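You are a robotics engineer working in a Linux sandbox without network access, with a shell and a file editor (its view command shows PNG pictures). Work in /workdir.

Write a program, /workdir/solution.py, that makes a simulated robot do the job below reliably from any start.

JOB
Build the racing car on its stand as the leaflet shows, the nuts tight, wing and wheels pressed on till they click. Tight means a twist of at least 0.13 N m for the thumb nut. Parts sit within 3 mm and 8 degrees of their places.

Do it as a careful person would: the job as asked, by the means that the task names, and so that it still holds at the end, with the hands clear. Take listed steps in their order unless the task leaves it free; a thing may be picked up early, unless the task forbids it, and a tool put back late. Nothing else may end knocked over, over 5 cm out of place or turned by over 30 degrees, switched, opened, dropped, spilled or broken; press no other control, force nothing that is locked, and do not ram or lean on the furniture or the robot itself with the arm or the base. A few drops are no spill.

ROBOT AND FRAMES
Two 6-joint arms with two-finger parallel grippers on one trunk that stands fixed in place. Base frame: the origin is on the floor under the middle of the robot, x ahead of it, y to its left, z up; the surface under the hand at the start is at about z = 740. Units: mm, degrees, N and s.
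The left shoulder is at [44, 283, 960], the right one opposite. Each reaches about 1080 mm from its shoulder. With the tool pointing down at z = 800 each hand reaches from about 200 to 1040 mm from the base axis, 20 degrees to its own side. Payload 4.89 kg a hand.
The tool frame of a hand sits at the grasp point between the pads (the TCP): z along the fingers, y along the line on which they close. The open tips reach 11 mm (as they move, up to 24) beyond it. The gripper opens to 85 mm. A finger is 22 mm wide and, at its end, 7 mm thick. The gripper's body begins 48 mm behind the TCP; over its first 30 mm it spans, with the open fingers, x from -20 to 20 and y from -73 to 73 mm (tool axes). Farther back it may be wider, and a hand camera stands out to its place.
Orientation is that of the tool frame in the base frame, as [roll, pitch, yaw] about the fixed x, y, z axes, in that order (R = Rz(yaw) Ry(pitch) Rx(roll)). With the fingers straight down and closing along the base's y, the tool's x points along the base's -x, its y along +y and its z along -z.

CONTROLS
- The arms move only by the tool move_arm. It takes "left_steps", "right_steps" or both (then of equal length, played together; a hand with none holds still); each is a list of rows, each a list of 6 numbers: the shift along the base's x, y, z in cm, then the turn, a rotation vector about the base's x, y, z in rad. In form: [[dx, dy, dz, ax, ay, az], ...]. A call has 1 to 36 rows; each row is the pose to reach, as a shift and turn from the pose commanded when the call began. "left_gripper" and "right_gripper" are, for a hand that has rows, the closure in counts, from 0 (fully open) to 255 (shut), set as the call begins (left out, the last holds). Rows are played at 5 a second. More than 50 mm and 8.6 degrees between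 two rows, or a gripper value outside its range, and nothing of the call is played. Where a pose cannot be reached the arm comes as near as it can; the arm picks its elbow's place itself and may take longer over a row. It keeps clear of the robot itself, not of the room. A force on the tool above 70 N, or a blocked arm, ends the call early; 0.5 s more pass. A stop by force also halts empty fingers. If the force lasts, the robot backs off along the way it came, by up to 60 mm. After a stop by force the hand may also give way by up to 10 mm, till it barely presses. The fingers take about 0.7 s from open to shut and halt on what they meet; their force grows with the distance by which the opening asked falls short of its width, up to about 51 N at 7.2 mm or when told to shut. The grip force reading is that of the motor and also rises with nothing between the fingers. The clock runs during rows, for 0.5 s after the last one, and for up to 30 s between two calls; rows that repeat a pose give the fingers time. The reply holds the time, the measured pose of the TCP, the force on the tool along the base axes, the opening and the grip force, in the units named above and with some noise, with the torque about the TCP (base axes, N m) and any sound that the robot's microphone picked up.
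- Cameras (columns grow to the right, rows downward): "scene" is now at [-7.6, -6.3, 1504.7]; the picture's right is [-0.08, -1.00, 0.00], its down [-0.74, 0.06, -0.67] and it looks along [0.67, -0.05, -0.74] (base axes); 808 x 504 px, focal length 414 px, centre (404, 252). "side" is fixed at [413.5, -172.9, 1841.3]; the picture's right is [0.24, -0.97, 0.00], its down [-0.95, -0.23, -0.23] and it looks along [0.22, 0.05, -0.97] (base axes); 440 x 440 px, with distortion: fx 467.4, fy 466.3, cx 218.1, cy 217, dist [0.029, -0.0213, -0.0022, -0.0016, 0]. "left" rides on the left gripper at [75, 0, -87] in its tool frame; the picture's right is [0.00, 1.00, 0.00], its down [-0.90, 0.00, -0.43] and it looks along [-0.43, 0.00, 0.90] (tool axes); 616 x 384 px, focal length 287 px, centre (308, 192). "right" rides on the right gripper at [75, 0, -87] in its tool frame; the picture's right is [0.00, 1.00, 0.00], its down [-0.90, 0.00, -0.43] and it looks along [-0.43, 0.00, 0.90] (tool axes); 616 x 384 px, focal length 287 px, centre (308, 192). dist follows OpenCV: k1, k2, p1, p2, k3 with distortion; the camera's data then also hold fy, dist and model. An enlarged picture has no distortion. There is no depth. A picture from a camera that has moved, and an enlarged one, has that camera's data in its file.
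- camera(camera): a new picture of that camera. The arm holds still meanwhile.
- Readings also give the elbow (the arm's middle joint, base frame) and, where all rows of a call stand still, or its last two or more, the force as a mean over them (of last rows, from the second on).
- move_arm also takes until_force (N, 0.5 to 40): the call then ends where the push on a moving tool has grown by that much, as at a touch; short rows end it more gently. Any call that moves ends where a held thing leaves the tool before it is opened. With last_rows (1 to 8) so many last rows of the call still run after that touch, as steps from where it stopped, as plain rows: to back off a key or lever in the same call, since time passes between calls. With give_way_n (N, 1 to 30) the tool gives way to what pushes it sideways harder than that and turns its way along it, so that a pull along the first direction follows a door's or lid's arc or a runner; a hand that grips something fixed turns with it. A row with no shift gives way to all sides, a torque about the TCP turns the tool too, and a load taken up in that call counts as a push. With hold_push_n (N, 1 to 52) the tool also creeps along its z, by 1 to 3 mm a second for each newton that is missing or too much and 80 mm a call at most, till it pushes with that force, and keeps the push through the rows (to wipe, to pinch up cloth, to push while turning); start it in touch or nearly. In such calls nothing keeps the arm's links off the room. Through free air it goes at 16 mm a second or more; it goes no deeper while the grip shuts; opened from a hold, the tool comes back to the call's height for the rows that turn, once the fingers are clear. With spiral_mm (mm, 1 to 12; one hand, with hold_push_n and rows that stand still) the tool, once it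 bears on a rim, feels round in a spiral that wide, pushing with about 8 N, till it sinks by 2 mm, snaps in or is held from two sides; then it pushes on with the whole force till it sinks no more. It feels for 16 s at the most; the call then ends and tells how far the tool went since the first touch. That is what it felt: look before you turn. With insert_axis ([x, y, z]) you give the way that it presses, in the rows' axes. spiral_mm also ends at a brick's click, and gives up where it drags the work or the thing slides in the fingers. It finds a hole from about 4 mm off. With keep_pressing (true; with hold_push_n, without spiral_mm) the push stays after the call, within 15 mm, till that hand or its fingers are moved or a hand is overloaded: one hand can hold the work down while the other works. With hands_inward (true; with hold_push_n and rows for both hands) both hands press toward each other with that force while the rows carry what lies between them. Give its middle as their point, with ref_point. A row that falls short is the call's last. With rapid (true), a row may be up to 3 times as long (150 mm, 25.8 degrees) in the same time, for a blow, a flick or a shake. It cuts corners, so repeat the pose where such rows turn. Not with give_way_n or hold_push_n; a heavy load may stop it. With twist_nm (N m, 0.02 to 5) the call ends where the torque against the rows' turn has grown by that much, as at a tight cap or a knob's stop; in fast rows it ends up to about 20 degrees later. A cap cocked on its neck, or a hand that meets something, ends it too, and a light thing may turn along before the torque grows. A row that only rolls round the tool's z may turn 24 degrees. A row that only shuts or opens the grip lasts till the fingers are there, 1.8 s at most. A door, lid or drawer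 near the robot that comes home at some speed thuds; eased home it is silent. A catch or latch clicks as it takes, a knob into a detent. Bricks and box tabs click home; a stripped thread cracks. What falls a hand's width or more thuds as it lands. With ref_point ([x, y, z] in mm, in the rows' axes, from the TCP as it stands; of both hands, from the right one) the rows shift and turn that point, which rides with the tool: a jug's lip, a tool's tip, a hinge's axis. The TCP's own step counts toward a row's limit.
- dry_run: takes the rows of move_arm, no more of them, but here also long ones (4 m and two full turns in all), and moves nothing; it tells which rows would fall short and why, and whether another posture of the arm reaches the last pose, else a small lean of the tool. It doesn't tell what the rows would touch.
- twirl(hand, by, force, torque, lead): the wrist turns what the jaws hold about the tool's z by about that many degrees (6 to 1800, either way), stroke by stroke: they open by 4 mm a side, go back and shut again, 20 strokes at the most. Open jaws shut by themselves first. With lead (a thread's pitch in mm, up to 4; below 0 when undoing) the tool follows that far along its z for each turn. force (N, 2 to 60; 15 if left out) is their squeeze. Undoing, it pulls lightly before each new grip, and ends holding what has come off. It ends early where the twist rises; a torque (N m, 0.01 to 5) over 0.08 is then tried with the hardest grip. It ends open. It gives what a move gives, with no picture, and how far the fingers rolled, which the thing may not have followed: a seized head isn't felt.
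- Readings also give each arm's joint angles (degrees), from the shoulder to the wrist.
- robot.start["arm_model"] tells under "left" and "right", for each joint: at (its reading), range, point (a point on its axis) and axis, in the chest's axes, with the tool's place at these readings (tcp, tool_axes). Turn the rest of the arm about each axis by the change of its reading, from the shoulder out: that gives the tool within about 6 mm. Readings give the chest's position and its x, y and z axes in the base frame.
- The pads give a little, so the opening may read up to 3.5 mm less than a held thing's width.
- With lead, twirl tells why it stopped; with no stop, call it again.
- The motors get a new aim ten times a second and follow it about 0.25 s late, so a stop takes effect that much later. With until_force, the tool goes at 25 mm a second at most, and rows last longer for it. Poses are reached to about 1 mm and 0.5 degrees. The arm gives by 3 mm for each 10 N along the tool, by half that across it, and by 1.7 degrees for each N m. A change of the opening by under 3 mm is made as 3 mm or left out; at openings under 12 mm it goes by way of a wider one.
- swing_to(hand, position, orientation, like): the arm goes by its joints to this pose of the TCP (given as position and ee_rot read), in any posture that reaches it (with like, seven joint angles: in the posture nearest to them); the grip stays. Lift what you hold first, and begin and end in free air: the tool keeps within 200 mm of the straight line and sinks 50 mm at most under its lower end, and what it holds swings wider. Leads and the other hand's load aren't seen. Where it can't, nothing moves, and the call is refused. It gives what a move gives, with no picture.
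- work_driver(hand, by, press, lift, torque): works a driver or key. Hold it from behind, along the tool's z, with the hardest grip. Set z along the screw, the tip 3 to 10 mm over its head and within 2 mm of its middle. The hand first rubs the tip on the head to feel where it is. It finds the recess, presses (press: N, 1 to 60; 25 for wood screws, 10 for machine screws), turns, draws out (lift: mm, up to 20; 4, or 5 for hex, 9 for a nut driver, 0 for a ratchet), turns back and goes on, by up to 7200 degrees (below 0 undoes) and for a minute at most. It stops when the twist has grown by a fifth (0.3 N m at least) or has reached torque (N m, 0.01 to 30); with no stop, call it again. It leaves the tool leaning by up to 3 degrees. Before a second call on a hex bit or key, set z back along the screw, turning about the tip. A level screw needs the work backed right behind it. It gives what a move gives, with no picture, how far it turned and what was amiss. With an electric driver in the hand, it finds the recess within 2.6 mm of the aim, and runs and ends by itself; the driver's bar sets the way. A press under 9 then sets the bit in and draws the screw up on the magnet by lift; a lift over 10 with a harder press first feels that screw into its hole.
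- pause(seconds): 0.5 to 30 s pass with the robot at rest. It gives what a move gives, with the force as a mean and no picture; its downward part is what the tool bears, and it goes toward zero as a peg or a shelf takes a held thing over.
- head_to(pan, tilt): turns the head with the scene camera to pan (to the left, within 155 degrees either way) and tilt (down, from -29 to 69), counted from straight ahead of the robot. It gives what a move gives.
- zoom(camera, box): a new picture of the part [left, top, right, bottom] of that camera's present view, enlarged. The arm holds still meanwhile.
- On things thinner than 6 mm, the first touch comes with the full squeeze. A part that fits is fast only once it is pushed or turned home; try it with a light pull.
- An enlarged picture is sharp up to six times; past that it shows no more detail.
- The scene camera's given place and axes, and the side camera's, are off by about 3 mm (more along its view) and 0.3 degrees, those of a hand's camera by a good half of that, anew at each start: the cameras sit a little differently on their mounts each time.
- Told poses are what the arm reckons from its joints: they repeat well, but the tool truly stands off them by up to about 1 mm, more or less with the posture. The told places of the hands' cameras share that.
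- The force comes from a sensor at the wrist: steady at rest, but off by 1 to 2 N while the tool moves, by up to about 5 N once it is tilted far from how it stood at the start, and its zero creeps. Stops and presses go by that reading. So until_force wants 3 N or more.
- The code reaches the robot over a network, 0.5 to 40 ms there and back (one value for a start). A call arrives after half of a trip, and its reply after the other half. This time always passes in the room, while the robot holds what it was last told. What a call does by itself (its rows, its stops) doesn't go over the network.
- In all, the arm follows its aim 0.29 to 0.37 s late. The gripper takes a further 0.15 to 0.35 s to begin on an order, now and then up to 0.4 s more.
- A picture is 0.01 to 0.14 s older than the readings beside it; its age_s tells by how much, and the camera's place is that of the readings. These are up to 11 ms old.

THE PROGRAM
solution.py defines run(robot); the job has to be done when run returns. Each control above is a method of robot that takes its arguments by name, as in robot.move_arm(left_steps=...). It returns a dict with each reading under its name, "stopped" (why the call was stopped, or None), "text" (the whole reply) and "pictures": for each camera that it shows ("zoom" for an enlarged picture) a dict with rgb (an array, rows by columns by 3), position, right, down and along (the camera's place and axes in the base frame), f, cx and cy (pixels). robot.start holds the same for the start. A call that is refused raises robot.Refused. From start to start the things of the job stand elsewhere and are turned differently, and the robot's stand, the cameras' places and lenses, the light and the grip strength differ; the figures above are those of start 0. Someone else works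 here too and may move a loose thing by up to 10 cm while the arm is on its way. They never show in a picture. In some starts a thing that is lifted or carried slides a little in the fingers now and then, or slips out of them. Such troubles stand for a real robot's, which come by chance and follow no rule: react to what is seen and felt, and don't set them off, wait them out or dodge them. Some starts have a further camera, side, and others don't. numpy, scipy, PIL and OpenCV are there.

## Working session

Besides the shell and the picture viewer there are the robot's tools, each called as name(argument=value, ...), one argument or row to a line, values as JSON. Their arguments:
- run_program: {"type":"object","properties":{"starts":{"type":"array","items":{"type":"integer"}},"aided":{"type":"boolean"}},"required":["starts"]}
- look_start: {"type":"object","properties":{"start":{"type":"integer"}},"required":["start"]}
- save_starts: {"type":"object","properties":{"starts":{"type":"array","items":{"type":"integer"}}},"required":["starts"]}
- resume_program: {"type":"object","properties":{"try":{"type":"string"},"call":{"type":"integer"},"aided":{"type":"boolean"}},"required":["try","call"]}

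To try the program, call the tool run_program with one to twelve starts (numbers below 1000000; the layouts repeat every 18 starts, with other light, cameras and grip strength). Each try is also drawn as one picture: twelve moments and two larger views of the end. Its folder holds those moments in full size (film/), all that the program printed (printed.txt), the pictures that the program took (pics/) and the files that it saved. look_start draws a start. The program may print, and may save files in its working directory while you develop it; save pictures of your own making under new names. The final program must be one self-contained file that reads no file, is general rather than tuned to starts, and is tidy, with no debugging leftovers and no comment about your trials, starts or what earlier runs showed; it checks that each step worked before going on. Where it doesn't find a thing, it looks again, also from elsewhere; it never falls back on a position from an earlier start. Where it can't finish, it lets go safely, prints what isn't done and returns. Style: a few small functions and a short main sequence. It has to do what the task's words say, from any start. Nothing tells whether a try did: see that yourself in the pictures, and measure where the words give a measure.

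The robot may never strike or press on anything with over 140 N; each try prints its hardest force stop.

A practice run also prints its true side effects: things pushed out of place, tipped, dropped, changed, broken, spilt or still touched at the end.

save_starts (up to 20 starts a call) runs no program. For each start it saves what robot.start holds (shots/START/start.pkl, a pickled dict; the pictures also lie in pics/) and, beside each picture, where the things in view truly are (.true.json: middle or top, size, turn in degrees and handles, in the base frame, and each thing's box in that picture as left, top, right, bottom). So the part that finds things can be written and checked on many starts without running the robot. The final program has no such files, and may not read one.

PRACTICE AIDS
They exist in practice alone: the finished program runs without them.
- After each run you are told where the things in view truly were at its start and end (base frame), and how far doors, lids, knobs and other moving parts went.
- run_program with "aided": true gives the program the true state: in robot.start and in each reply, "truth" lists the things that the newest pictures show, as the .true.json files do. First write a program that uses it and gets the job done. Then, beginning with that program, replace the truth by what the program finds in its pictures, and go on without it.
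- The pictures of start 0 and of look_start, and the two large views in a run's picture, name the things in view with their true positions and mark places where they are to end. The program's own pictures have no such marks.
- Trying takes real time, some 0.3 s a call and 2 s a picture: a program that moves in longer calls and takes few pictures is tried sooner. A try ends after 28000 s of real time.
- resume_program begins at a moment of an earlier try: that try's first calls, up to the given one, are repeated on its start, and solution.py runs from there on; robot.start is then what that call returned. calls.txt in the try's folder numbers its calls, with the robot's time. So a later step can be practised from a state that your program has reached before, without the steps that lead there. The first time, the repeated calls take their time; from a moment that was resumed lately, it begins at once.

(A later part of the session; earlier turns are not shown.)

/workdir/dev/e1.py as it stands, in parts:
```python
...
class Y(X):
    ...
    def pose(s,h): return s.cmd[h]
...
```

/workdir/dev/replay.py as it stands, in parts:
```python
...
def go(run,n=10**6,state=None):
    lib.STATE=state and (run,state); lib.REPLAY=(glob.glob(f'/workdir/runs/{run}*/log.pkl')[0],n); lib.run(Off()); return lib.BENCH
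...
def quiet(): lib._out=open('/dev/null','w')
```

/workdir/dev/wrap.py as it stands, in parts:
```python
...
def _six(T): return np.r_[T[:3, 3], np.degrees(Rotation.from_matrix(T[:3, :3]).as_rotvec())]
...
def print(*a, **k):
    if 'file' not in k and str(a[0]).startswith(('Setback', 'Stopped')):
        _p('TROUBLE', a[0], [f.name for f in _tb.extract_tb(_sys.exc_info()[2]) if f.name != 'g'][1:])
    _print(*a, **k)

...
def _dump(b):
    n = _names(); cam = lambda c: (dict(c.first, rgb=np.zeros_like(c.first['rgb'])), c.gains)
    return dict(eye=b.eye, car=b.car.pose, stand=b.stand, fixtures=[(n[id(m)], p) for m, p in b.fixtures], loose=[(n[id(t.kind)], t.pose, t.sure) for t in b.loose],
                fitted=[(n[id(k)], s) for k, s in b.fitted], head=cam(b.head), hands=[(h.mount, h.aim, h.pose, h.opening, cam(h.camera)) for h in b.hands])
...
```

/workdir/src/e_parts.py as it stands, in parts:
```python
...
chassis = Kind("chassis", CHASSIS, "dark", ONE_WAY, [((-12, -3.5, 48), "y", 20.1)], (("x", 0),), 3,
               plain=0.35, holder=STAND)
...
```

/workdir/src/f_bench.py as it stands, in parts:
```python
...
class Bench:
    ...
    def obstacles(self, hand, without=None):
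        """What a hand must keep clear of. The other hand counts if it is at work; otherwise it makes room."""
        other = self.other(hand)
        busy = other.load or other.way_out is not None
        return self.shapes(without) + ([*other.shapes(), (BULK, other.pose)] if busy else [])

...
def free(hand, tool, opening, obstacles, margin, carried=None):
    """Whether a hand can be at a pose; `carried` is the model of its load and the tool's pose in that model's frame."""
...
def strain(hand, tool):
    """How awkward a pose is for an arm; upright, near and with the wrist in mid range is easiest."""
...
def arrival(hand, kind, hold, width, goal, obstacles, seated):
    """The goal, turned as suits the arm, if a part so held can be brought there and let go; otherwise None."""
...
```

```bash
cd /workdir && cat src/h_steps.py; cat dev/wrap.py dev/build.py dev/replay.py dev/xprobe.py
```

```text
# ---------------------------------------------------------------- taking and putting

def lies_as_known(bench, hand, thing):
    """Takes a last look before a grasp and corrects the thing's pose; False if it has moved or gone."""
    kind = thing.kind
    view, = hand.look(around(thing.middle, kind.model.reach + 15))
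    view = view.behind(bench.blockers(thing))
    if len(view.visible(kind.model, thing.pose)) < 0.4 * len(view.behind([]).visible(kind.model, thing.pose)):
        return True
    score, pose = verdict([view], kind.model, kind.colour, thing.pose)
    distance, angle = apart(pose, thing.pose)
    if score < 0.94 * kind.plain or distance > 3.5 or angle > 6:
        return False
    thing.pose = pose
    return True


def pick(bench, thing, grasp):
    """Takes a thing and draws it clear."""
    hand, planned = grasp.hand, thing.pose
    bench.handled.add(thing.kind)
    travel(bench, hand, grasp.way_out, grasp.width + 8)
    thing.sure = lies_as_known(bench, hand, thing)
    if not thing.sure:
        raise Trouble(f"the {thing.kind.name} is no longer where it was")
    motion = thing.pose @ inverse(planned)
    hand.way_out, hand.width = motion @ grasp.way_out, grasp.width
    hand.move(hand.way_out)
    blocked = hand.feel(motion @ grasp.tool, 6, 4)
    if not blocked:
        hand.grip(0)
    if blocked or not hand.holds():
        thing.sure = False
        hand.grip(grasp.width + 8)
        raise Trouble(f"the fingers missed the {thing.kind.name}")
    bench.fixtures += thing.holder()
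    bench.loose = [other for other in bench.loose if other is not thing]
    hand.load, hand.hold = thing, grasp.hold @ shift(*(inverse(motion @ grasp.tool) @ hand.pose)[:3, 3] * (1, 0, 1))
    hand.draw_back()


def let_go(bench, hand):
    """Opens the fingers a little and draws them back."""
    hand.load.pose, opening = hand.carried().pose, max(hand.opening, hand.width + 4)
    leave = way_out(hand, hand.aim, opening, bench.obstacles(hand))
    hand.load, hand.way_out = None, shift(z=55) @ hand.aim if leave is None else leave
    hand.grip(opening)
    hand.draw_back()


def put_down(bench, hand, goal):
    """Stands the hand's load on the table."""
    thing = hand.load
    travel(bench, hand, shift(z=30) @ goal @ hand.hold)
    sight_load(hand, hand.look(None))
    hand.way_out = hand.aim
    hand.move(shift(z=5) @ goal @ hand.hold)
    hand.feel(shift(z=-1.5) @ goal @ hand.hold, 3, 1)
    bench.leave(thing)
    let_go(bench, hand)
    thing.pose = goal


def plan_move(bench, thing):
    """A grasp that takes a thing to a free spot on the table, the right way up or nearer to that; or None."""
    kind = thing.kind
    rests = sorted((rest for rest, _ in kind.rests[bool(kind.holder):]), key=kind.tumbled)
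    better = [rest for rest in rests if kind.tumbled(rest) < kind.tumbled(thing.pose) - 30]
    ways = [way for rest in better for way in (rest, *kind.leaning(rest))]
    same = max(rests, key=lambda rest: max((rest @ twin)[2, :3] @ thing.pose[2, :3] for twin in kind.twins))
    goals = chain(free_spots(bench, kind, ways, 16) if ways else [], free_spots(bench, kind, [same], 32))
    return plan_grasp(bench, thing, goals, [hand for hand in bench.hands if not hand.load])


def set_aside(bench, thing):
    """Moves a thing to a free spot; returns False if it cannot be got at."""
    for hand in bench.hands:
        park(bench, hand)
    grasp = plan_move(bench, thing)
    if grasp:
        pick(bench, thing, grasp)
        put_down(bench, grasp.hand, grasp.goal)
    return bool(grasp)


def fetch(bench, kind, seat):
    """Takes a part in a grip with which it can go into its seat; returns the hand and the seat, turned to suit."""
    hands = [hand for hand in bench.hands if not hand.load and (kind is not wheel or hand.sign * seat[1, 3] > 0)]
    for _ in range(4):
        things = sorted(search(bench, kind), key=lambda thing: -hands[0].sign * thing.middle[1])
        for thing in things:
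            if grasp := plan_grasp(bench, thing, [bench.place(kind, seat)], hands, seated=True):
                pick(bench, thing, grasp)
                return grasp.hand, inverse(bench.car.pose) @ grasp.goal
        neighbours = [other for other in bench.loose if other not in things and not other.holder()
                      and collide(other.kind.model, other.pose, kind.model, things[0].pose, 45)]
        if not any(set_aside(bench, thing) for thing in (*things, *neighbours)):
            break
    raise Trouble(f"the {kind.name} cannot be got at")


def off_seat(bench, hand, seat):
    """How far the hand's load stands out of its seat, and its offset to the side."""
    kind = hand.load.kind
    offset = (inverse(bench.place(kind, seat)) @ hand.carried().pose)[:3, 3]
    return -offset @ kind.inward, offset - offset @ kind.inward * np.array(kind.inward)


def insert(bench, hand, seat):
    """Leads the hand's load into its seat. Where it meets the rim, it feels round the spot at which it got deepest."""
    kind = hand.load.kind
    way, across = bench.place(kind, seat)[:3, :3] @ kind.inward, np.linalg.svd([kind.inward])[2][1:].T
    travel(bench, hand, outward(kind, bench.place(kind, seat), kind.travel + 12) @ hand.hold)
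    hand.way_out = hand.aim
    centre, least, misses = np.zeros(3), kind.travel, 0
    for _ in range(30):
        sight_car(bench, hand, None, around(hand.carried().middle, kind.model.reach + 12))
        if bench.strapped() and bench.misplaced(25, 2.5):
            raise Trouble("the car stands askew")
        hand.idle_force = hand.force
        aside = centre + 0.35 * np.sqrt(misses) * across @ (np.cos(2.4 * misses), np.sin(2.4 * misses))
        hand.bring(outward(kind, bench.place(kind, seat), kind.travel + 2.5) @ shift(*aside))
        hand.feel(shift(*way * (off_seat(bench, hand, seat)[0] - kind.short + 0.3)) @ hand.aim, kind.push, 1)
        left, aside = off_seat(bench, hand, seat)
        if left < kind.short + 2:
            return
        centre, least, misses = (aside, left, 0) if left < least - 0.4 else (centre, least, misses + 1)
        hand.move(shift(*way * (left - kind.travel - 8)) @ hand.aim, 4)
    raise Trouble(f"the {kind.name} does not go in")


# ---------------------------------------------------------------- fastening

def screw_down(bench, hand, seat):
    """Turns the nut that the hand holds down its stud; returns whether it got tight."""
    centred = shift(z=3.5 + tip(hand.width)) @ turn("z", heading(hand.hold) + 180) @ DOWN
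    distance, angle = apart(hand.hold, centred)
    if distance > 1.2 or angle > 2.5:
        hand.grip(hand.width + 6)
        play(bench.robot, {hand: [outward(nut, bench.car.pose @ seat, nut.short) @ centred] * 3})
    upright, rolled = outward(nut, bench.car.pose @ seat, 1.5) @ centred, 0
    for _ in range(9):
        reply = bench.robot.twirl(hand=hand.side, by=720, force=15, torque=0.22, lead=0.7)
        hand.read(reply)
        hand.aim, rolled = hand.pose, rolled + reply["fingers rolled"]
        if reply["stopped"] and "twist" not in reply["stopped"]:
            break
        if reply["stopped"] and rolled > 1400:
            return True
        play(bench.robot, {hand: [upright] * 2})
    return False


def brace(bench, helper, kind, seat):
    """Sets a hand's shut fingers on the car to hold it down against a push on this seat; returns the way they push.

    The front gearbox balances a push on the wing. The strap's rib keeps the car between the cheeks of its stand, which
    take a push on a wheel.
    """
    lean = turn("x", -22 * helper.sign)
    if kind is wing:
        spot = shift(-97, 0, 67.4) @ lean @ DOWN @ shift(0, -7.5 * helper.sign)
    else:
        spot = shift(-14 - 0.16 * seat[0, 3], 24, 79.5) @ lean @ turn("z", -90 * helper.sign) @ DOWN @ shift(-10)
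    touch = bench.car.pose @ spot @ shift(z=-tip(0))
    way = -UP if kind is wing else touch[:3, 2]
    travel(bench, helper, shift(*-60 * way) @ touch, 0)
    helper.way_out = helper.aim
    if helper.feel(shift(*-6 * way) @ touch, 5, 4):
        raise Trouble(f"the {helper.side} hand met something over the car")
    helper.look()
    helper.idle_force = helper.force
    helper.feel(shift(*0.5 * way) @ touch, 3, 1)
    return way


def push_with(bench, ways, force):
    """Moves both hands by as much as their arms give, so that each pushes along its way with this force alone."""
    paths = {}
    for hand, way in ways.items():
        lacking, along = force * way + hand.force - hand.idle_force, hand.aim[:3, 2]
        step = 0.15 * (lacking + along * (along @ lacking))
        paths[hand] = [shift(*step - way * max(step @ way - 2, 0)) @ hand.aim] * 3
    play(bench.robot, paths)


def press_home(bench, hand, seat):
    """Presses the hand's load on till it clicks, while the other hand pushes as hard to keep the car on its stand."""
    kind, helper = hand.load.kind, bench.other(hand)
    ways = {hand: (bench.car.pose @ seat)[:3, :3] @ kind.inward, helper: brace(bench, helper, kind, seat)}
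    helper.clicked, starts = False, {each: each.pose for each in ways}
    for force in (4, 4, 5, *range(6, 58, 3)):
        push_with(bench, ways, force)
        strayed = any(apart(each.pose, starts[each])[0] > 9 for each in ways)
        if helper.clicked or strayed:
            break
    home = helper.clicked or not strayed and off_seat(bench, hand, seat)[0] < 2
    for share in (1, 0.5, *[0] * 8):
        push_with(bench, ways, share * force * (not strayed))
        if all(np.linalg.norm(each.force - each.idle_force) < 2.2 for each in ways):
            break
    helper.move(shift(*-5 * ways[helper]) @ helper.aim, 3)
    if not home:
        raise Trouble(f"the {kind.name} does not click home")


def shows_seated(bench, kind, seat, views, least):
    """Whether the views show a part in its seat, with at least this score."""
    place = bench.car.pose @ seat
    views = [view.behind(shape for shape in view.blockers if shape[0] is not kind.model) for view in views]
    score, pose = verdict(views, kind.model, kind.colour, place, (0.5, 0.5, 3, 3, 3, 2))
    move, spin = gap(place, pose)
    tilt = np.degrees(np.linalg.norm(np.cross(spin, place[:3, :3] @ kind.inward)))
    return score > least and np.linalg.norm(move) < 3 and tilt < 6


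def sits(bench, kind, seat, hand=None):
    """Whether a part is seen in its seat: from where the hand is, or else from the two best sides."""
    thing = Thing(kind, bench.car.pose @ seat)
    if hand is None:
        hand, tool = viewpoint(bench, thing)
        travel(bench, hand, tool, WIDEST)
    if shows_seated(bench, kind, seat, sight_car(bench, hand, None, around(thing.middle, kind.model.reach + 15))[1:], 0.4):
        return True
    first = look_at(bench, thing)
    return shows_seated(bench, kind, seat, [first, look_at(bench, thing, [first])], 0.3)


def fit(bench, kind, seat):
    """Does one step of the leaflet, as far as it is still to do, and checks it."""
    hand, tight = None, True
    if not bench.occupied(seat):
        if bench.strapped() and bench.misplaced(12, 1.6):
            straighten(bench)
        hand, seat = fetch(bench, kind, seat)
        insert(bench, hand, seat)
        if kind.snaps:
            press_home(bench, hand, seat)
        if kind is nut:
            tight = screw_down(bench, hand, seat)
        bench.fitted.append((kind, seat))
        let_go(bench, hand)
        bench.other(hand).draw_back()
    if not sits(bench, *bench.fitted[-1], hand):
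        bench.fitted.pop()
        raise Trouble(f"the {kind.name} does not sit in its place")
    if not tight:
        raise Hopeless("the thumb nut does not get tight")


def straighten(bench):
    """Sets the car back by its strap's rib to where it stood, if the work has shifted it."""
    hand, hold = bench.hands[1], shift(-14, 24, 71 + tip(11.6)) @ DOWN
    for _ in range(5):
        travel(bench, hand, shift(z=60) @ bench.car.pose @ hold, 22)
        sight_car(bench, hand, None)
        if not bench.misplaced(1.2, 1.2):
            return
        hand.way_out = hand.aim
        if not hand.feel(bench.car.pose @ hold, 5, 4):
            hand.grip(0)
            lift = shift(z=4 * bench.misplaced(np.inf, 1.2))
            hand.move(lift @ hand.aim, 1)
            hand.move(lift @ bench.stand @ hold, 1)
            hand.move(bench.stand @ hold, 1)
            bench.car.pose, hand.way_out = bench.stand, shift(z=60) @ hand.aim
            hand.grip(22)
        hand.draw_back()
    raise Trouble("the car does not sit straight on its stand")


def fallen(bench, thing):
    """The pose in which a thing comes to rest if it falls straight down."""
    shapes = bench.shapes()
    while thing.bottom > TABLE + 1 and not any(collide(thing.kind.model, thing.pose, *shape, -1) for shape in shapes):
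        thing.pose = shift(z=-1.5) @ thing.pose
    return thing.pose


def recover(bench):
    """After a mishap, brings both hands clear and empty."""
    for hand in bench.hands:
        if hand.load and not hand.holds():
            hand.load.pose = fallen(bench, hand.carried())
            bench.leave(hand.load)
            hand.load = None
        elif hand.load:
            bench.tried.append((hand.load.kind, hand))
    for hand in sorted(bench.hands, key=lambda hand: hand.load is not None):
        hand.draw_back()
        if hand.load:
            kind = hand.load.kind
            spots = free_spots(bench, kind, [rest for rest, _ in kind.rests[bool(kind.holder):]], 16)
            goals = (arrival(hand, kind, hand.hold, hand.width, spot, bench.obstacles(hand), False) for spot in spots)
            goal = next((goal for goal in goals if goal is not None), None)
            if goal is None:
                raise Trouble(f"there is no room to put the {kind.name} down")
            put_down(bench, hand, goal)


def persist(bench, job, *details):
    """Does a job. After a mishap it tidies up and begins again; after several it doubts where the parts lie."""
    for attempt in range(8):
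        try:
            if attempt:
                recover(bench)
            if attempt in (2, 5):
                for thing in bench.loose:
                    thing.sure = False
            return job(bench, *details)
        except (Trouble, bench.robot.Refused) as trouble:
            reason = str(trouble)
            print(f"Setback: {reason}.")
    raise Hopeless(reason)


def crowding(bench):
    """The loose things under the car's place or right beside it."""
    return [thing for thing in bench.loose
            if collide(thing.kind.model, thing.pose, CHASSIS, shift(z=-40) @ bench.stand, 20)]


def clear_stand(bench):
    """Finds all parts, and lifts the chassis off if some lie so far under it that no hand gets at them."""
    inspect(bench)
    if bench.car.holder():
        complete = survey(bench, 4)
        for hand in bench.hands:
            park(bench, hand)
        if complete and all(plan_move(bench, thing) for thing in crowding(bench)):
            return
        if not set_aside(bench, bench.car):
< truncated lines 335-348 >
... Trouble("the chassis cannot be got at")
    pick(bench, bench.car, grasp)
    insert(bench, grasp.hand, np.eye(4))
    let_go(bench, grasp.hand)
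    sight_car(bench, grasp.hand, None)


def unseated(bench):
    """Looks the whole car over; gives the steps whose parts are no longer in their seats."""
    first = look_at(bench, bench.car)
    views = first, look_at(bench, bench.car, [first])
    doubtful = [step for step in bench.fitted if not any(shows_seated(bench, *step, [view], 0.45) for view in views)]
    return [step for step in doubtful if not sits(bench, *step)]


def stand_back(bench):
    recover(bench)
    for hand in bench.hands:
        park(bench, hand)


def run(robot):
    bench, steps = Bench(robot), list(STEPS)
    try:
        persist(bench, find_car)
        persist(bench, clear_stand)
        persist(bench, seat_chassis)
        while steps:
            persist(bench, fit, *steps[0])
            steps.pop(0)
        persist(bench, straighten)
        if steps := persist(bench, unseated):
            raise Hopeless("not every part has stayed in its place")
        print("The car is built.")
    except Hopeless as reason:
        print(f"Stopped because {reason}. Not done: {', '.join(kind.name for kind, _ in steps) or 'centring the car'}.")
    with suppress(Hopeless):
        persist(bench, stand_back)


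# ================================================================ practice-only logging
import pickle as _pk, time as _tm, traceback as _tb, os as _os, sys as _sys
np.set_printoptions(suppress=True, linewidth=200, precision=2)
_TN = {'finned controller': controller, 'small receiver': receiver, 'steering servo': servo, 'car motor': motor, 'car battery': battery, 'battery strap': strap,
       'thumb nut': nut, 'aerial tube': aerial, 'rear wing': wing, 'front bumper': bumper, 'racing wheel': wheel, 'car chassis': chassis}
class _Spy:
    def __init__(s, robot, replay=()):
        s._on = 0; s.r, s.log, s.replay, s.t, s.truth, s.Refused = robot, [], list(replay), 0, None, robot.Refused
        s.start = s.replay.pop(0)[2] if s.replay else robot.start
        s.log.append(('start', {}, s._pack(s.start)))
        if replay: s.start = s._unpack(s.start)
    def _pack(s, r):
        r = dict(r); r['pictures'] = {k: dict(p, rgb=p['rgb'] if isinstance(p['rgb'], bytes) else cv2.imencode('.png', p['rgb'], [16, 1])[1].tobytes()) for k, p in (r.get('pictures') or {}).items()}
        return r
    def _unpack(s, r):
        return dict(r, pictures={k: dict(p, rgb=cv2.imdecode(np.frombuffer(p['rgb'], np.uint8), 1)) for k, p in r['pictures'].items()})
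    def __getattr__(s, name):
        def call(**a):
            if s.replay:
                n, a0, r = s.replay.pop(0)
                if n != name: raise SystemExit(f'replay diverged at call {len(s.log)}: {n} vs {name}')
                s.log.append((n, a0, r)); r = s._unpack(r)
            else:
                r = getattr(s.r, name)(**a); s.log.append((name, a, s._pack(r if name in ('camera', 'zoom') else dict(r, pictures={}))))
            s.t = r.get('t', s.t)
            if name in ('camera', 'zoom'): s.truth = r.get('truth')
            _T = {t['name']: t['centre'] for t in r.get('truth') or []}
            if 'front bumper' in _T and 'car chassis' in _T and getattr(s, '_on', 0) == 1 and _T['front bumper'][2] - _T['car chassis'][2] > -17.5 and abs(_T['front bumper'][1] - _T['car chassis'][1]) > 3.5:
                s._on = 2; _p('JUMP', _T['front bumper'], _T['car chassis'])
            odd = [l for l in r['text'].split('\n') if l and not l.startswith(('left', 'right', 'chest', 'head', 't:'))] if name not in ('camera', 'zoom') else []
            odd = [l[:110] for l in odd if 'changed by as much' not in l and not l.startswith('strokes')]
            if odd: _p('   !', name, odd)
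            return r
        return call
_S = None
_out = None
def _p(*a): print(f'[{len(_S.log) - 1} {_S.t:.0f}s]', *a, flush=True, file=_out)
def _six(T): return np.r_[T[:3, 3], np.degrees(Rotation.from_matrix(T[:3, :3]).as_rotvec())]
def _xyh(T): return np.r_[T[:3, 3], heading(T)].round(1)
def _true(kind, point):
    c = [t for t in _S.truth or [] if _TN.get(t['name']) is kind]
    if not c: return ''
    t = min(c, key=lambda t: np.linalg.norm(t['centre'] - point)); return f"true-est {(t['centre'] - point).round(1)} yaw {t.get('yaw')} tilt {t.get('tilt')}"
def _hook(name, after=None, before=None):
    f = globals()[name]
    def g(*a, **k):
        t0 = _tm.process_time(); b = before(*a, **k) if before else None
        r = f(*a, **k)
        if after: after(r, b, _tm.process_time() - t0, *a, **k)
        return r
    globals()[name] = g
_last = {}
def _keep(n): return lambda r, *a, **k: _last.__setitem__(n, r)
_hook('recognise_askew', lambda r, b, t, *a: _p('  askew', f'{r[0]:.2f}', _six(r[1]).round(1), f'{t:.0f}s'))
_hook('unseated', lambda r, b, t, bench: _p('UNSEATED', [k.name for k, _ in r]))
_hook('verdict', _keep('verdict')); _hook('ranked', _keep('ranked')); _hook('measure', lambda r, b, t, views, model, *a: model is CHASSIS and _last.__setitem__('carshare', r[1]))
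_lean = lambda T: round(np.degrees(np.arccos(min(1, -T[2, 2]))))
_hook('find_car', lambda r, b, t, bench: _p('car', _xyh(bench.stand), 'leaflet y', (inverse(bench.stand) @ bench.fixtures[1][1])[1, 3].round(), [_six(inverse(CAMERA) @ h.mount) for h in bench.hands]))
_hook('spot', lambda r, b, t, bench, views, kind, rests: _p('spot', kind.name, [_xyh(x.pose).round().tolist() for x in bench.loose[b:]], f'{t:.1f}s'), lambda bench, *a: len(bench.loose))
_hook('confirm', lambda r, b, t, bench, thing: _p('confirm', thing.kind.name, round(thing.kind.tumbled(thing.pose)), thing.sure, f"{_last['ranked'][0][0]:.2f} v{sum(n == 'zoom' for n, _, _ in _S.log[b[1]:])}", _xyh(thing.pose), 'moved', np.round(apart(b[0], thing.pose), 1), _true(thing.kind, thing.middle)), lambda bench, thing: (thing.pose, len(_S.log)))
_hook('lies_as_known', lambda r, b, t, bench, hand, thing: _p('last look', thing.kind.name, r, f"{_last['verdict'][0]:.2f}", np.round(apart(b, _last['verdict'][1]), 1), _true(thing.kind, thing.middle)), lambda bench, hand, thing: _last.__setitem__('verdict', (-1, thing.pose)) or thing.pose)
_hook('plan_grasp', lambda r, b, t, bench, thing, goals, hands, seated=False: _p('plan', thing.kind.name, 'seat' if seated else 'aside', r and (r.hand.side, _lean(r.tool), _lean(r.goal @ r.hold), apply(r.hold, (0, 0, tip(r.width))).round(1), _xyh(r.goal).round()), f'{t:.1f}s'))
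_hook('pick', lambda r, b, t, bench, thing, grasp: _p('picked', thing.kind.name, grasp.hand.opening))
_hook('sight_load', lambda r, b, t, hand, views: _p('  hold', f'{r:.2f}', _six(inverse(shift(z=tip(hand.width) - 5)) @ inverse(hand.hold) @ b @ shift(z=tip(hand.width) - 5))), lambda hand, views: hand.hold)
_hook('sight_car', lambda r, b, t, bench, hand, *f: _p('  car', hand.side, _six(inverse(bench.stand) @ bench.car.pose), f"{_last.get('carshare', 0):.2f}"))
_hook('sits', lambda r, b, t, bench, kind, seat, hand=None: _p('SEAT', kind.name, r, len(_S.log) - b, f"{_last['verdict'][0]:.2f}", _six(inverse(bench.car.pose @ seat) @ _last['verdict'][1]).round(1), _true(kind, apply(bench.car.pose @ seat, kind.model.middle))), lambda *a: len(_S.log))
_hook('off_seat', lambda r, b, t, *a: _sys._getframe(2).f_code.co_name == 'insert' and r[0] < a[1].load.kind.travel + 1.6 and _p('  left', round(r[0], 2), r[1]))
def _bump(r, b, t, bench, hand, *f):
    if any(k is bumper for k, _ in bench.fitted):
        _S._on = _S._on or 1; seat = bench.car.pose @ shift(-128, 0, 43)
        vs = [v.behind(s for s in v.blockers if s[0] is not BUMPER) for v in r]; n = sum(len(v.visible(BUMPER, seat)) for v in vs)
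        if n > 150:
            p, share = measure(vs, BUMPER, seat, (1, 1, .3, .1, .1, 1.5)); _p('  bump', n, f'{share:.2f}', _six(inverse(seat) @ p)[[0, 1, 5]])
_hook('sight_car', _bump)
_feel = Hand.feel
def _feel2(h, goal, force, step):
    r = _feel(h, goal, force, step)
    if _sys._getframe(1).f_code.co_name != 'insert' and (r or step < 2): _p('  feel', r, 'goal-pose', gap(h.pose, goal)[0], 'F', h.force)
    return r
Hand.feel = _feel2
_play = play
def play(robot, paths, *a, **k):
    r = _play(robot, paths, *a, **k)
    if len(paths) > 1 and _sys._getframe(2).f_locals.get('force', 0) in (5, 15, 30, 45, 57) or 'snap' in r['text'] and len(paths) > 1: _p('  sq', *[f'{h.side[0]} {h.pose[:3, 3]} F{h.force - h.idle_force}' for h in paths])
    return r
_print = print
def print(*a, **k):
    if 'file' not in k and str(a[0]).startswith(('Setback', 'Stopped')):
        _p('TROUBLE', a[0], [f.name for f in _tb.extract_tb(_sys.exc_info()[2]) if f.name != 'g'][1:])
    _print(*a, **k)

def _names(): return {id(v): k for k, v in globals().items() if isinstance(v, (Model, Kind)) and not k.startswith('_')}
def _dump(b):
    n = _names(); cam = lambda c: (dict(c.first, rgb=np.zeros_like(c.first['rgb'])), c.gains)
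    return dict(eye=b.eye, car=b.car.pose, stand=b.stand, fixtures=[(n[id(m)], p) for m, p in b.fixtures], loose=[(n[id(t.kind)], t.pose, t.sure) for t in b.loose],
                fitted=[(n[id(k)], s) for k, s in b.fitted], head=cam(b.head), hands=[(h.mount, h.aim, h.pose, h.opening, cam(h.camera)) for h in b.hands])
def _load(b, d):
    g = globals()
    b.eye, b.car, b.stand = d['eye'], Thing(chassis, d['car'], True), d['stand']
    b.fixtures = [(g[m], p) for m, p in d['fixtures']]; b.loose = [Thing(g[k], p, s) for k, p, s in d['loose']]; b.fitted = [(g[k], s) for k, s in d['fitted']]
    b.head.first, b.head.gains = d['head']
    for h, (h.mount, h.aim, h.pose, h.opening, (h.camera.first, h.camera.gains)) in zip(b.hands, d['hands']): pass
_states = {}
def _save(r, b, t, bench, *a):
    _states[len(_S.log) - 1] = _dump(bench); _p('STATE', len(bench.fitted))
_hook('fit', _save); _hook('seat_chassis', _save)
_run = run
REPLAY = None
STATE = None
def run(robot):
    global _S, _out, find_car, clear_stand, seat_chassis, STEPS
    if not type(robot).__name__ == 'Off': _out = open('log.txt', 'w')
    _S = _Spy(robot, _pk.load(open(REPLAY[0], 'rb'))[:REPLAY[1] + 1] if REPLAY else ())
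    if STATE:
        state = _pk.load(open(f'/workdir/runs/{STATE[0]}/states.pkl', 'rb'))[STATE[1]]
        if not REPLAY:
            whole = _pk.load(open(f'/workdir/runs/{STATE[0]}/log.pkl', 'rb'))
            _S.start = _S._unpack(whole[0][2]); _S.log = whole[:1] + [(n, a, dict(r, pictures={})) for n, a, r in whole[1:STATE[1] + 1]]
        else:
            _S.log += [(n, a, r) for n, a, r in _S.replay[:STATE[1]]]; _S.replay = _S.replay[STATE[1]:]
        _states[STATE[1]] = state
        find_car, clear_stand, seat_chassis, STEPS = lambda bench: _load(bench, state), lambda bench: None, lambda bench: None, STEPS[len(state['fitted']):]
    t0 = _tm.time()
    try: _run(_S)
    except SystemExit as e: _p("exit", e)
    except BaseException: _p(_tb.format_exc()); print(_tb.format_exc()[-300:])
    finally:
        _p('END real', round(_tm.time() - t0), 'cpu', round(_tm.process_time()))
        if not type(robot).__name__ == 'Off': _pk.dump(_S.log, open('log.pkl', 'wb')); _pk.dump(_states, open('states.pkl', 'wb'))
"""build.py [final | RUN CALL | -] [extra files]: concatenates src/*.py into solution.py (practice build unless 'final')"""
import sys, glob
args = sys.argv[1:] or ['-']
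text = ''.join(open(f).read() for f in sorted(glob.glob('/workdir/src/?_*.py')))
if args[0] != 'final':
    wrap = open('/workdir/dev/wrap.py').read()
    if args[0] != '-':
        wrap = wrap.replace('STATE = None', f'STATE = ({args[0]!r}, {int(args[1])})'); args = args[1:]
    text += wrap + ''.join(open(f).read() for f in args[1:])
open('/workdir/solution.py', 'w').write(text); compile(text, 's', 'exec'); print('built', sys.argv[1:])
"""replay.py RUN [NCALLS]: runs the present sources on the recorded replies; import and use go(run, n) for the state"""
from lib import *
import lib, glob
exec(compile(open('/workdir/dev/wrap.py').read(),'wrap.py','exec'),vars(lib))
class Off:
    offline=True; Refused=KeyError
    def __getattr__(s,n): raise SystemExit('end of the record')
_B=lib.Bench.__init__
def _init(s,r): _B(s,r); lib.BENCH=s
lib.Bench.__init__=_init
def go(run,n=10**6,state=None):
    lib.STATE=state and (run,state); lib.REPLAY=(glob.glob(f'/workdir/runs/{run}*/log.pkl')[0],n); lib.run(Off()); return lib.BENCH
if __name__=='__main__': go(sys.argv[1],int(sys.argv[2]) if sys.argv[2:] else 10**6)
VERD=[]
_v=lib.verdict
def _vv(view,model,colour,pose,*a):
    r=_v(view,model,colour,pose,*a); VERD.append((len(lib._S.log)-1,view,model,colour,r[1],r[0])); return r
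lib.verdict=_vv
def tile(v,model,pose,text='',size=300,cl=True):
    p=v.cut(apply(pose,model.middle),model.reach+12,(model.reach+12)*2/size); p.blockers=v.blockers
    a=overlay(p,[(model,pose)]); cv2.putText(a,text,(2,12),0,.45,(0,255,255),1); c=classes(p); hd=p.hidden(apply(pose,model.middle)[2]-2); c[hd]=c[hd]//2+60
    a=cv2.resize(a,(size,size)); c=cv2.resize(c,(size,size))
    return np.hstack([a,c]) if cl else a
def best_at(n): return max((x for x in VERD if x[0]==n),key=lambda x:x[-1])
def quiet(): lib._out=open('/dev/null','w')

# ---- experiment: what does a finger behind the bumper touch
def _run(robot):
    bench = Bench(robot); find_car(bench); hand = bench.hands[1]
    def tool(x, y, z, w=20, yaw=0, lean=0): return bench.car.pose @ shift(x, y, z) @ turn('x', lean) @ turn('z', 90 + yaw) @ DOWN @ shift(z=-tip(w))
    def where():
        sight_car(bench, hand, None); return (inverse(bench.stand) @ bench.car.pose)[0, 3]
    def reset():
        if where() > 6:
            travel(bench, hand, tool(150, 0, 130, 0), 0); hand.move(tool(150, 0, 82, 0)); d = (inverse(bench.stand) @ bench.car.pose)[0, 3]
            hand.move(tool(129.8 + 7.5 - d - 4, 0, 82, 0), 1); hand.move(tool(150, 0, 82, 0)); hand.move(tool(150, 0, 130, 0)); bench.car.pose = bench.stand @ shift(-4)
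            travel(bench, hand, tool(-128, -43.5, 115), 20); where()
    for y, z in ((-43.5, 69), (-43.5, 72), (-43.5, 76), (-43.5, 82), (-46, 69), (-49, 69), (-53, 69), (-43.5, 65), (-46, 65), (-49, 62)):
        travel(bench, hand, tool(-132, y, 115), 20); reset(); hand.move(tool(-132, y, 115)); hand.grip(20.4); a = where(); up = hand.aim
        hand.feel(tool(-132, y, z), 5, 4); far = tool(-123, y, z); hand.move(far, 1); x = (inverse(bench.car.pose) @ hand.pose)[:3, 3]; f = hand.force
        hand.move(tool(-132, y, z)); hand.move(up); b = where()
        _p('PROBE', y, z, 'w', hand.opening, 'at', x, 'F', f, 'moved', round(b - a, 1), 'contact of finger face at', round(x[0] + hand.opening / 2 - (b - a), 1))
    for w0, w1 in ((0, 24), (20, 24), (0, 21.5)):
        travel(bench, hand, tool(-130, -43.5, 115), 20); reset(); hand.move(tool(-131, -43.5, 115)); hand.grip(w0); a = where(); up = hand.aim
        hand.feel(tool(-131, -43.5, 69), 5, 4); hand.grip(w1); hand.move(up); b = where()
        _p('OPEN', w0, w1, hand.opening, 'moved', round(b - a, 1))
```

```bash
cd /workdir && sed -n 325,352p src/h_steps.py; cd dev; cat lg.sh lg2.sh sub.py; grep -v "  hold\|  car\|spot\|left " ../runs/047_start58/log.txt | cut -c1-200 | head -80
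```

```text
def clear_stand(bench):
    """Finds all parts, and lifts the chassis off if some lie so far under it that no hand gets at them."""
    inspect(bench)
    if bench.car.holder():
        complete = survey(bench, 4)
        for hand in bench.hands:
            park(bench, hand)
        if complete and all(plan_move(bench, thing) for thing in crowding(bench)):
            return
        if not set_aside(bench, bench.car):
            raise Trouble("the chassis cannot be lifted")
    survey(bench)
    while any(set_aside(bench, thing) for thing in crowding(bench)):
        inspect(bench)


def seat_chassis(bench):
    """Puts the chassis on its stand, unless it is there."""
    inspect(bench)
    if not bench.misplaced(5, 1.5):
        return
    grasp = plan_grasp(bench, bench.car, [bench.stand], bench.hands, seated=True)
    if not grasp:
        raise Trouble("the chassis cannot be got at")
    pick(bench, bench.car, grasp)
    insert(bench, grasp.hand, np.eye(4))
    let_go(bench, grasp.hand)
    sight_car(bench, grasp.hand, None)
#!/bin/sh
# lg.sh [RUN]: short log
for d in $(ls -d /workdir/runs/${1:-$(ls /workdir/runs | tail -1 | cut -c1-3)}*); do echo "== $d"; grep -v 'spot\|confirm.*True\|  car\|  hold\|last look.*True\|picked\|  sq\|STATE\|  left\|  feel' $d/log.txt | cut -c1-${W:-190} | sed 's/  */ /g; s/array//g'; done
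#!/bin/sh
# lg2.sh RUN a b: log between calls, with confirms
awk -F'[][ ]' -v a=$2 -v b=$3 '($2>=a && $2<=b)' /workdir/runs/$1*/log.txt | grep -v 'spot\|  car\|picked\|  sq\|STATE\|  feel\|bump \|twirl' | sed 's/  */ /g; s/array//g; s/\[ /[/g' | cut -c1-${W:-165}
def sub(f,a,b):
    f=f if '/' in f else __import__('glob').glob(f'/workdir/src/{f}_*.py')[0]
    s=open(f).read(); assert s.count(a)==1,(f,s.count(a),a); open(f,'w').write(s.replace(a,b))
[32 45s] car [767.   60.6 740.7  -0. ] leaflet y -0.0 [array([-0.44, -0.37,  2.36, -0.06, -0.19,  0.08]), array([ 0.91, -0.37, -1.45, -0.02,  0.05,  0.  ])]
[40 82s] confirm aerial 0 True 0.65 v1 [ 755.7 -221.4  748.    10.1] moved [2.2 0.5] true-est [-0.7 -0.6 -0. ] yaw -128.0 tilt 0
[43 85s] confirm thumb nut 0 True 0.74 v1 [ 823.6 -235.8  740.     7.3] moved [2.4 2.7] true-est [-0.6 -0.2 -0.5] yaw -101.0 tilt 0
[46 89s] confirm thumb nut 0 True 0.77 v1 [ 474.1 -215.6  740.     0.5] moved [3.7 9.7] true-est [-0.1 -0.4 -0.5] yaw 57.0 tilt 0
[49 93s] confirm controller 0 True 0.71 v1 [ 781.1 -101.   740.   108. ] moved [1.2 1. ] true-est [-0.1  0.  -0.4] yaw -162.0 tilt 0
[52 96s] confirm servo 0 True 0.77 v1 [655.2 -87.7 740.  -22.6] moved [2.2 0.3] true-est [-0.5  0.5  0.4] yaw -112.0 tilt 0
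[55 99s] confirm motor 0 True 0.87 v1 [731.6 -81.8 740.1 172.8] moved [1.7 0.6] true-est [ 0.4 -0.2 -0.1] yaw -97.0 tilt 0
[58 103s] confirm wing 0 True 0.74 v1 [898.3 -31.5 740.   -4.6] moved [1.2 0.2] true-est [-0.3 -0.1 -0. ] yaw -95.0 tilt 0
[62 112s] confirm bumper 0 True 0.82 v1 [533.6 150.2 740.   57.5] moved [3.9 0.1] true-est [ 0.4 -0.2 -0.2] yaw -33.0 tilt 0
[65 116s] confirm battery 0 True 0.85 v1 [867.1 179.2 740.   -7. ] moved [1.4 0.1] true-est [-0.1 -0.2  0.1] yaw 83.0 tilt 0
[68 119s] confirm strap 0 True 0.83 v1 [684.2 187.9 740.   24.6] moved [2.8 0.2] true-est [-0.2  0.1 -0.2] yaw 114.0 tilt 0
[71 123s] confirm wheel 0 True 0.62 v1 [741.5 278.7 776.   -1.3] moved [1.8 1.8] true-est [-0.5  0.3  0. ] yaw 180.0 tilt 90
[74 126s] confirm wheel 0 True 0.62 v1 [657.2 278.7 776.   -0.9] moved [2.8 1.2] true-est [-0.2  1.3  0. ] yaw 180.0 tilt 90
[77 129s] confirm wheel 0 True 0.61 v1 [741.  347.6 776.  177.1] moved [3.  4.2] true-est [ 1.  -0.6  0. ] yaw 0.0 tilt 90
[80 132s] confirm wheel 0 True 0.62 v1 [657.1 347.8 776.  177.2] moved [3.7 4. ] true-est [0.9 0.2 0. ] yaw 0.0 tilt 90
[98 168s] plan chassis aside ('left', 0, 0, array([-12. ,  -3.5,  44.5]), array([547., -39., 700.,  90.])) 0.5s
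[101 174s] last look chassis True 0.51 [0.2 0. ] true-est [-0.3 -0.6  0.3] yaw -90.0 tilt 0
[105 182s] TROUBLE Setback: the chassis slipped out of the fingers. ['clear_stand', 'set_aside', 'pick', 'draw_back', 'move', 'follow', 'check_load']
[112 191s] confirm chassis 0 True 0.62 v2 [763.9  56.5 741.8  -1.1] moved [4.9 1.1] true-est [-0.3  0.3  0.2] yaw -91.0 tilt 2
[134 230s] plan chassis aside ('left', 0, 0, array([-12. ,  -3.5,  44.5]), array([547., -39., 700.,  90.])) 0.2s
[137 235s] last look chassis True 0.51 [0.4 0.1] true-est [-0.6  0.5  0.2] yaw -91.0 tilt 2
[141 244s] picked chassis 20.0
[146 252s]   feel True goal-pose [-0.14  0.27 -2.36] F [-0.4 -0.1 -2.1]
[159 272s] confirm chassis 0 True 0.66 v2 [547.2 -40.2 700.   89.9] moved [0.8 0.1] true-est [-0.2 -0.3  1. ] yaw 0.0 tilt 0
[163 283s] confirm receiver 0 True 0.69 v1 [ 881.    77.1  740.  -170.4] moved [1.1 0.1] true-est [ 0.  -1.1 -0.2] yaw 99.0 tilt 0
[165 287s] plan wing aside ('left', 15, 15, array([0.9, 0. , 9.1]), array([527., 241., 740.,  90.])) 0.9s
[168 294s] last look wing False 0.01 [3.5 2.1] true-est [-35.3 -74.1  -0. ] yaw -95.0 tilt 0
[168 294s] TROUBLE Setback: the wing is no longer where it was. ['clear_stand', '<genexpr>', 'set_aside', 'pick']
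[172 304s] confirm aerial 0 True 0.67 v1 [ 755.3 -221.7  748.    10.2] moved [0.5 0. ] true-est [-0.3 -0.3 -0. ] yaw -128.0 tilt 0
[175 307s] confirm thumb nut 0 True 0.73 v1 [ 823.5 -235.7  740.     7.1] moved [0.2 0.2] true-est [-0.5 -0.3 -0.5] yaw -101.0 tilt 0
[178 311s] confirm thumb nut 0 True 0.77 v1 [ 473.9 -215.5  740.     0.6] moved [0.2 0.2] true-est [ 0.1 -0.5 -0.5] yaw 57.0 tilt 0
[181 315s] confirm controller 0 True 0.70 v1 [ 781.1 -101.2  740.   108.1] moved [0.2 0.1] true-est [-0.1  0.2 -0.4] yaw -162.0 tilt 0
[184 318s] confirm servo 0 True 0.76 v1 [655.1 -87.4 740.  -22.6] moved [0.3 0. ] true-est [-0.4  0.3  0.4] yaw -112.0 tilt 0
[187 321s] confirm motor 0 True 0.87 v1 [731.5 -81.7 740.1 172.8] moved [0.1 0. ] true-est [ 0.5 -0.3 -0.1] yaw -97.0 tilt 0
[197 339s]   askew 0.35 [861.8 -87.9 747.9 -82.2  -7.1 -26.6] 9s
[197 339s] confirm wing 0 False 0.35 v3 [898.3 -31.5 740.   -4.6] moved [0. 0.] true-est [-35.3 -74.1  -0. ] yaw -95.0 tilt 0
[200 354s] confirm receiver 0 True 0.70 v1 [ 881.    76.7  740.  -170.5] moved [0.5 0. ] true-est [-0.  -0.7 -0.2] yaw 99.0 tilt 0
[203 358s] confirm bumper 0 True 0.84 v1 [533.8 150.2 740.   57.4] moved [0.2 0.1] true-est [ 0.2 -0.2 -0.2] yaw -33.0 tilt 0
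[206 362s] confirm battery 0 True 0.79 v1 [866.8 179.1 740.  172.9] moved [  0.3 179.9] true-est [ 0.2 -0.1  0.1] yaw 83.0 tilt 0
[209 365s] confirm strap 0 True 0.85 v1 [684.1 187.6 740.   24.4] moved [0.3 0.2] true-est [-0.1  0.4 -0.2] yaw 114.0 tilt 0
[212 368s] confirm wheel 0 True 0.61 v1 [656.5 279.8 776.   -2.5] moved [1.3 1.6] true-est [0.5 0.2 0. ] yaw 180.0 tilt 90
[215 371s] confirm wheel 0 True 0.61 v1 [741.  279.5 776.   -2.4] moved [0.9 1.1] true-est [-0.  -0.5  0. ] yaw 180.0 tilt 90
[218 374s] confirm wheel 0 True 0.61 v1 [ 741.4  348.   776.  -177.3] moved [0.6 5.6] true-est [ 0.6 -1.   0. ] yaw 0.0 tilt 90
[221 377s] confirm wheel 0 True 0.62 v1 [657.3 347.8 776.  179.4] moved [0.2 2.3] true-est [ 0.7  0.2 -0. ] yaw 0.0 tilt 90
[232 396s] confirm wing 0 True 0.75 v2 [ 862.6 -105.6  740.    -5. ] moved [1.5 0.2] true-est [ 0.4  0.1 -0. ] yaw -95.0 tilt 0
[234 402s] plan receiver aside ('left', 0, 0, array([0. , 0. , 3.5]), array([567., 241., 740.,   0.])) 0.5s
[237 408s] last look receiver True 0.69 [0.5 0. ] true-est [ 0.4 -0.4 -0.2] yaw 99.0 tilt 0
[241 416s] picked receiver 29.9
[246 427s]   feel True goal-pose [ 0.4   0.09 -1.63] F [-0.1 -0.2  0.6]
[254 440s] confirm receiver 0 True 0.66 v2 [567.  240.1 740.   -0.4] moved [0.5 0.4] true-est [ 0.  -0.1 -0.2] yaw -90.0 tilt 0
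[254 440s] plan chassis seat None 0.0s
[254 440s] TROUBLE Setback: the chassis cannot be got at. ['seat_chassis']
[254 440s] plan chassis seat None 0.0s
[254 440s] TROUBLE Setback: the chassis cannot be got at. ['seat_chassis']
[258 448s] confirm aerial 0 True 0.68 v1 [ 755.2 -221.5  748.    10.2] moved [0.2 0.1] true-est [-0.2 -0.5 -0. ] yaw -128.0 tilt 0
[261 451s] confirm thumb nut 0 True 0.74 v1 [ 823.5 -235.7  740.     6.9] moved [0.  0.1] true-est [-0.5 -0.3 -0.5] yaw -101.0 tilt 0
[264 455s] confirm thumb nut 0 True 0.78 v1 [ 473.6 -215.5  740.     0.7] moved [0.3 0.1] true-est [ 0.4 -0.5 -0.5] yaw 57.0 tilt 0
[270 464s] confirm wing 0 True 0.74 v2 [ 862.6 -105.4  740.    -5. ] moved [0.2 0. ] true-est [ 0.4 -0.1 -0. ] yaw -95.0 tilt 0
[276 473s] confirm controller 0 True 0.70 v2 [ 781.1 -101.   740.   108.1] moved [0.2 0. ] true-est [-0.1  0.  -0.4] yaw -162.0 tilt 0
[279 476s] confirm servo 0 True 0.76 v1 [655.  -87.6 740.  -22.6] moved [0.2 0. ] true-est [-0.3  0.5  0.4] yaw -112.0 tilt 0
[282 479s] confirm motor 0 True 0.87 v1 [731.6 -81.7 740.1 172.7] moved [0.1 0. ] true-est [ 0.4 -0.3 -0.1] yaw -97.0 tilt 0
[286 487s] confirm bumper 0 True 0.81 v1 [533.8 150.5 740.   57.5] moved [0.3 0.1] true-est [ 0.2 -0.5 -0.2] yaw -33.0 tilt 0
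[289 491s] confirm battery 0 True 0.85 v1 [866.8 178.9 740.  173. ] moved [0.3 0.1] true-est [0.2 0.1 0.1] yaw 83.0 tilt 0
[292 495s] confirm strap 0 True 0.83 v1 [683.7 188.  740.   24.6] moved [0.5 0.1] true-est [ 0.3  0.  -0.2] yaw 114.0 tilt 0
[298 502s] confirm receiver 0 True 0.71 v2 [566.8 239.9 740.   -0.2] moved [0.3 0.2] true-est [ 0.2  0.1 -0.2] yaw -90.0 tilt 0
[301 506s] confirm wheel 0 True 0.62 v1 [740.9 278.5 776.   -0.2] moved [1.  2.3] true-est [0.1 0.5 0. ] yaw 180.0 tilt 90
[304 509s] confirm wheel 0 True 0.61 v1 [656.7 279.7 776.   -1.1] moved [0.2 1.4] true-est [0.3 0.3 0. ] yaw 180.0 tilt 90
[307 512s] confirm wheel 0 True 0.61 v1 [ 657.2  347.8  776.  -177.6] moved [0.1 3. ] true-est [ 0.8  0.2 -0. ] yaw 0.0 tilt 90
[310 516s] confirm wheel 0 True 0.62 v1 [741.3 347.6 776.  177.2] moved [0.4 5.6] true-est [ 0.7 -0.6  0. ] yaw 0.0 tilt 90
[310 516s] plan chassis seat None 0.0s
[310 516s] TROUBLE Setback: the chassis cannot be got at. ['seat_chassis']
[310 516s] plan chassis seat None 0.0s
[310 516s] TROUBLE Setback: the chassis cannot be got at. ['seat_chassis']
[310 516s] plan chassis seat None 0.0s
[310 516s] TROUBLE Setback: the chassis cannot be got at. ['seat_chassis']
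[314 523s] confirm aerial 0 True 0.64 v1 [ 755.5 -221.8  748.    10.4] moved [0.4 0.1] true-est [-0.5 -0.2 -0. ] yaw -128.0 tilt 0
[317 526s] confirm thumb nut 0 True 0.73 v1 [ 823.8 -235.8  740.     7.1] moved [0.3 0.1] true-est [-0.8 -0.2 -0.5] yaw -101.0 tilt 0
[320 530s] confirm thumb nut 0 True 0.77 v1 [ 473.7 -215.5  740.     0.6] moved [0.1 0.1] true-est [ 0.3 -0.5 -0.5] yaw 57.0 tilt 0
[326 539s] confirm wing 0 True 0.77 v2 [ 862.7 -105.4  740.    -5. ] moved [0. 0.] true-est [ 0.4 -0.1 -0. ] yaw -95.0 tilt 0
[332 548s] confirm controller 0 True 0.70 v2 [ 781.  -100.9  740.   108. ] moved [0.1 0.1] true-est [ 0.  -0.1 -0.4] yaw -162.0 tilt 0
```

```bash
cd /workdir/dev && cat > /tmp/t58.py <<'EOF'
from replay import *
import lib
quiet()
b=go('047_start58',254)
import pickle
pickle.dump(lib._dump(b),open('/tmp/b58.pkl','wb'))
print(b.car.pose, b.stand)
for h in b.hands:
    for hold,w,p in chassis.holds:
        tool=b.car.pose@hold
        s=strain(h,tool)
        e=strain(h,b.stand@hold)
        if s<np.inf or e<np.inf:
            ob=b.obstacles(h,b.car)
            print(h.side,lib._six(hold).round(1),round(s),e, free(h,tool,w+8,ob,2), arrival(h,chassis,hold,w,b.stand,ob,True) is not None) if s<np.inf else print(h.side,'inf',e)
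EOF
OMP_NUM_THREADS=1 PYTHONPATH=.:$PYTHONPATH timeout 550 python3 /tmp/t58.py 2>&1 | tail -50
```

```text
Setback: the chassis slipped out of the fingers.
Setback: the wing is no longer where it was.
Setback: the chassis cannot be got at.
Setback: the chassis cannot be got at.
[[  0.    -1.    -0.   547.17]
 [  1.     0.    -0.   -40.2 ]
 [  0.    -0.     1.   700.  ]
 [  0.     0.     0.     1.  ]] [[  1.     0.    -0.   766.98]
 [ -0.     1.     0.    60.59]
 [  0.    -0.     1.   740.7 ]
 [  0.     0.     0.     1.  ]]
left [-12.   -3.5  68.8   0.  180.    0. ] 21 20.891849001763404 True False
left [-12.   -3.5  68.8 180.    0.    0. ] 19 25.22967083625457 True False
left [  -6.    -3.5   70.5   -0.  -165.    -0. ] 34 37.855834098987046 True False
left [  -6.    -3.5   70.5 -178.5   -0.    23.5] 33 42.31107205901888 True False
left [  -0.5   -3.5   69.4   -0.  -135.    -0. ] 62 inf True False
left [-23.5  -3.5  69.4   0.  135.    0. ] 71 61.75254855916975 True False
left [-23.5  -3.5  69.4 166.3   0.   68.9] 68 66.15234276150896 True False
left [-18.   -3.5  70.5   0.  165.    0. ] 38 34.083662688216684 True False
left [-18.   -3.5  70.5 178.5   0.   23.5] 35 38.3570933386359 True False
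right [-12.   -3.5  68.8   0.  180.    0. ] 17 22.899384414915552 True False
right [-12.   -3.5  68.8 180.    0.    0. ] 18 26.77830751151602 True False
right [  -6.    -3.5   70.5   -0.  -165.    -0. ] 33 inf True False
right [  -6.    -3.5   70.5 -178.5   -0.    23.5] 35 inf True False
right [  -0.5   -3.5   69.4   -0.  -135.    -0. ] 65 inf True False
right [-23.5  -3.5  69.4   0.  135.    0. ] 60 64.0884441173381 True False
right [-23.5  -3.5  69.4 166.3   0.   68.9] 60 68.0600748074674 True False
right [-18.   -3.5  70.5   0.  165.    0. ] 31 36.243311530379174 True False
right [-18.   -3.5  70.5 178.5   0.   23.5] 32 40.03985836463667 True False
```

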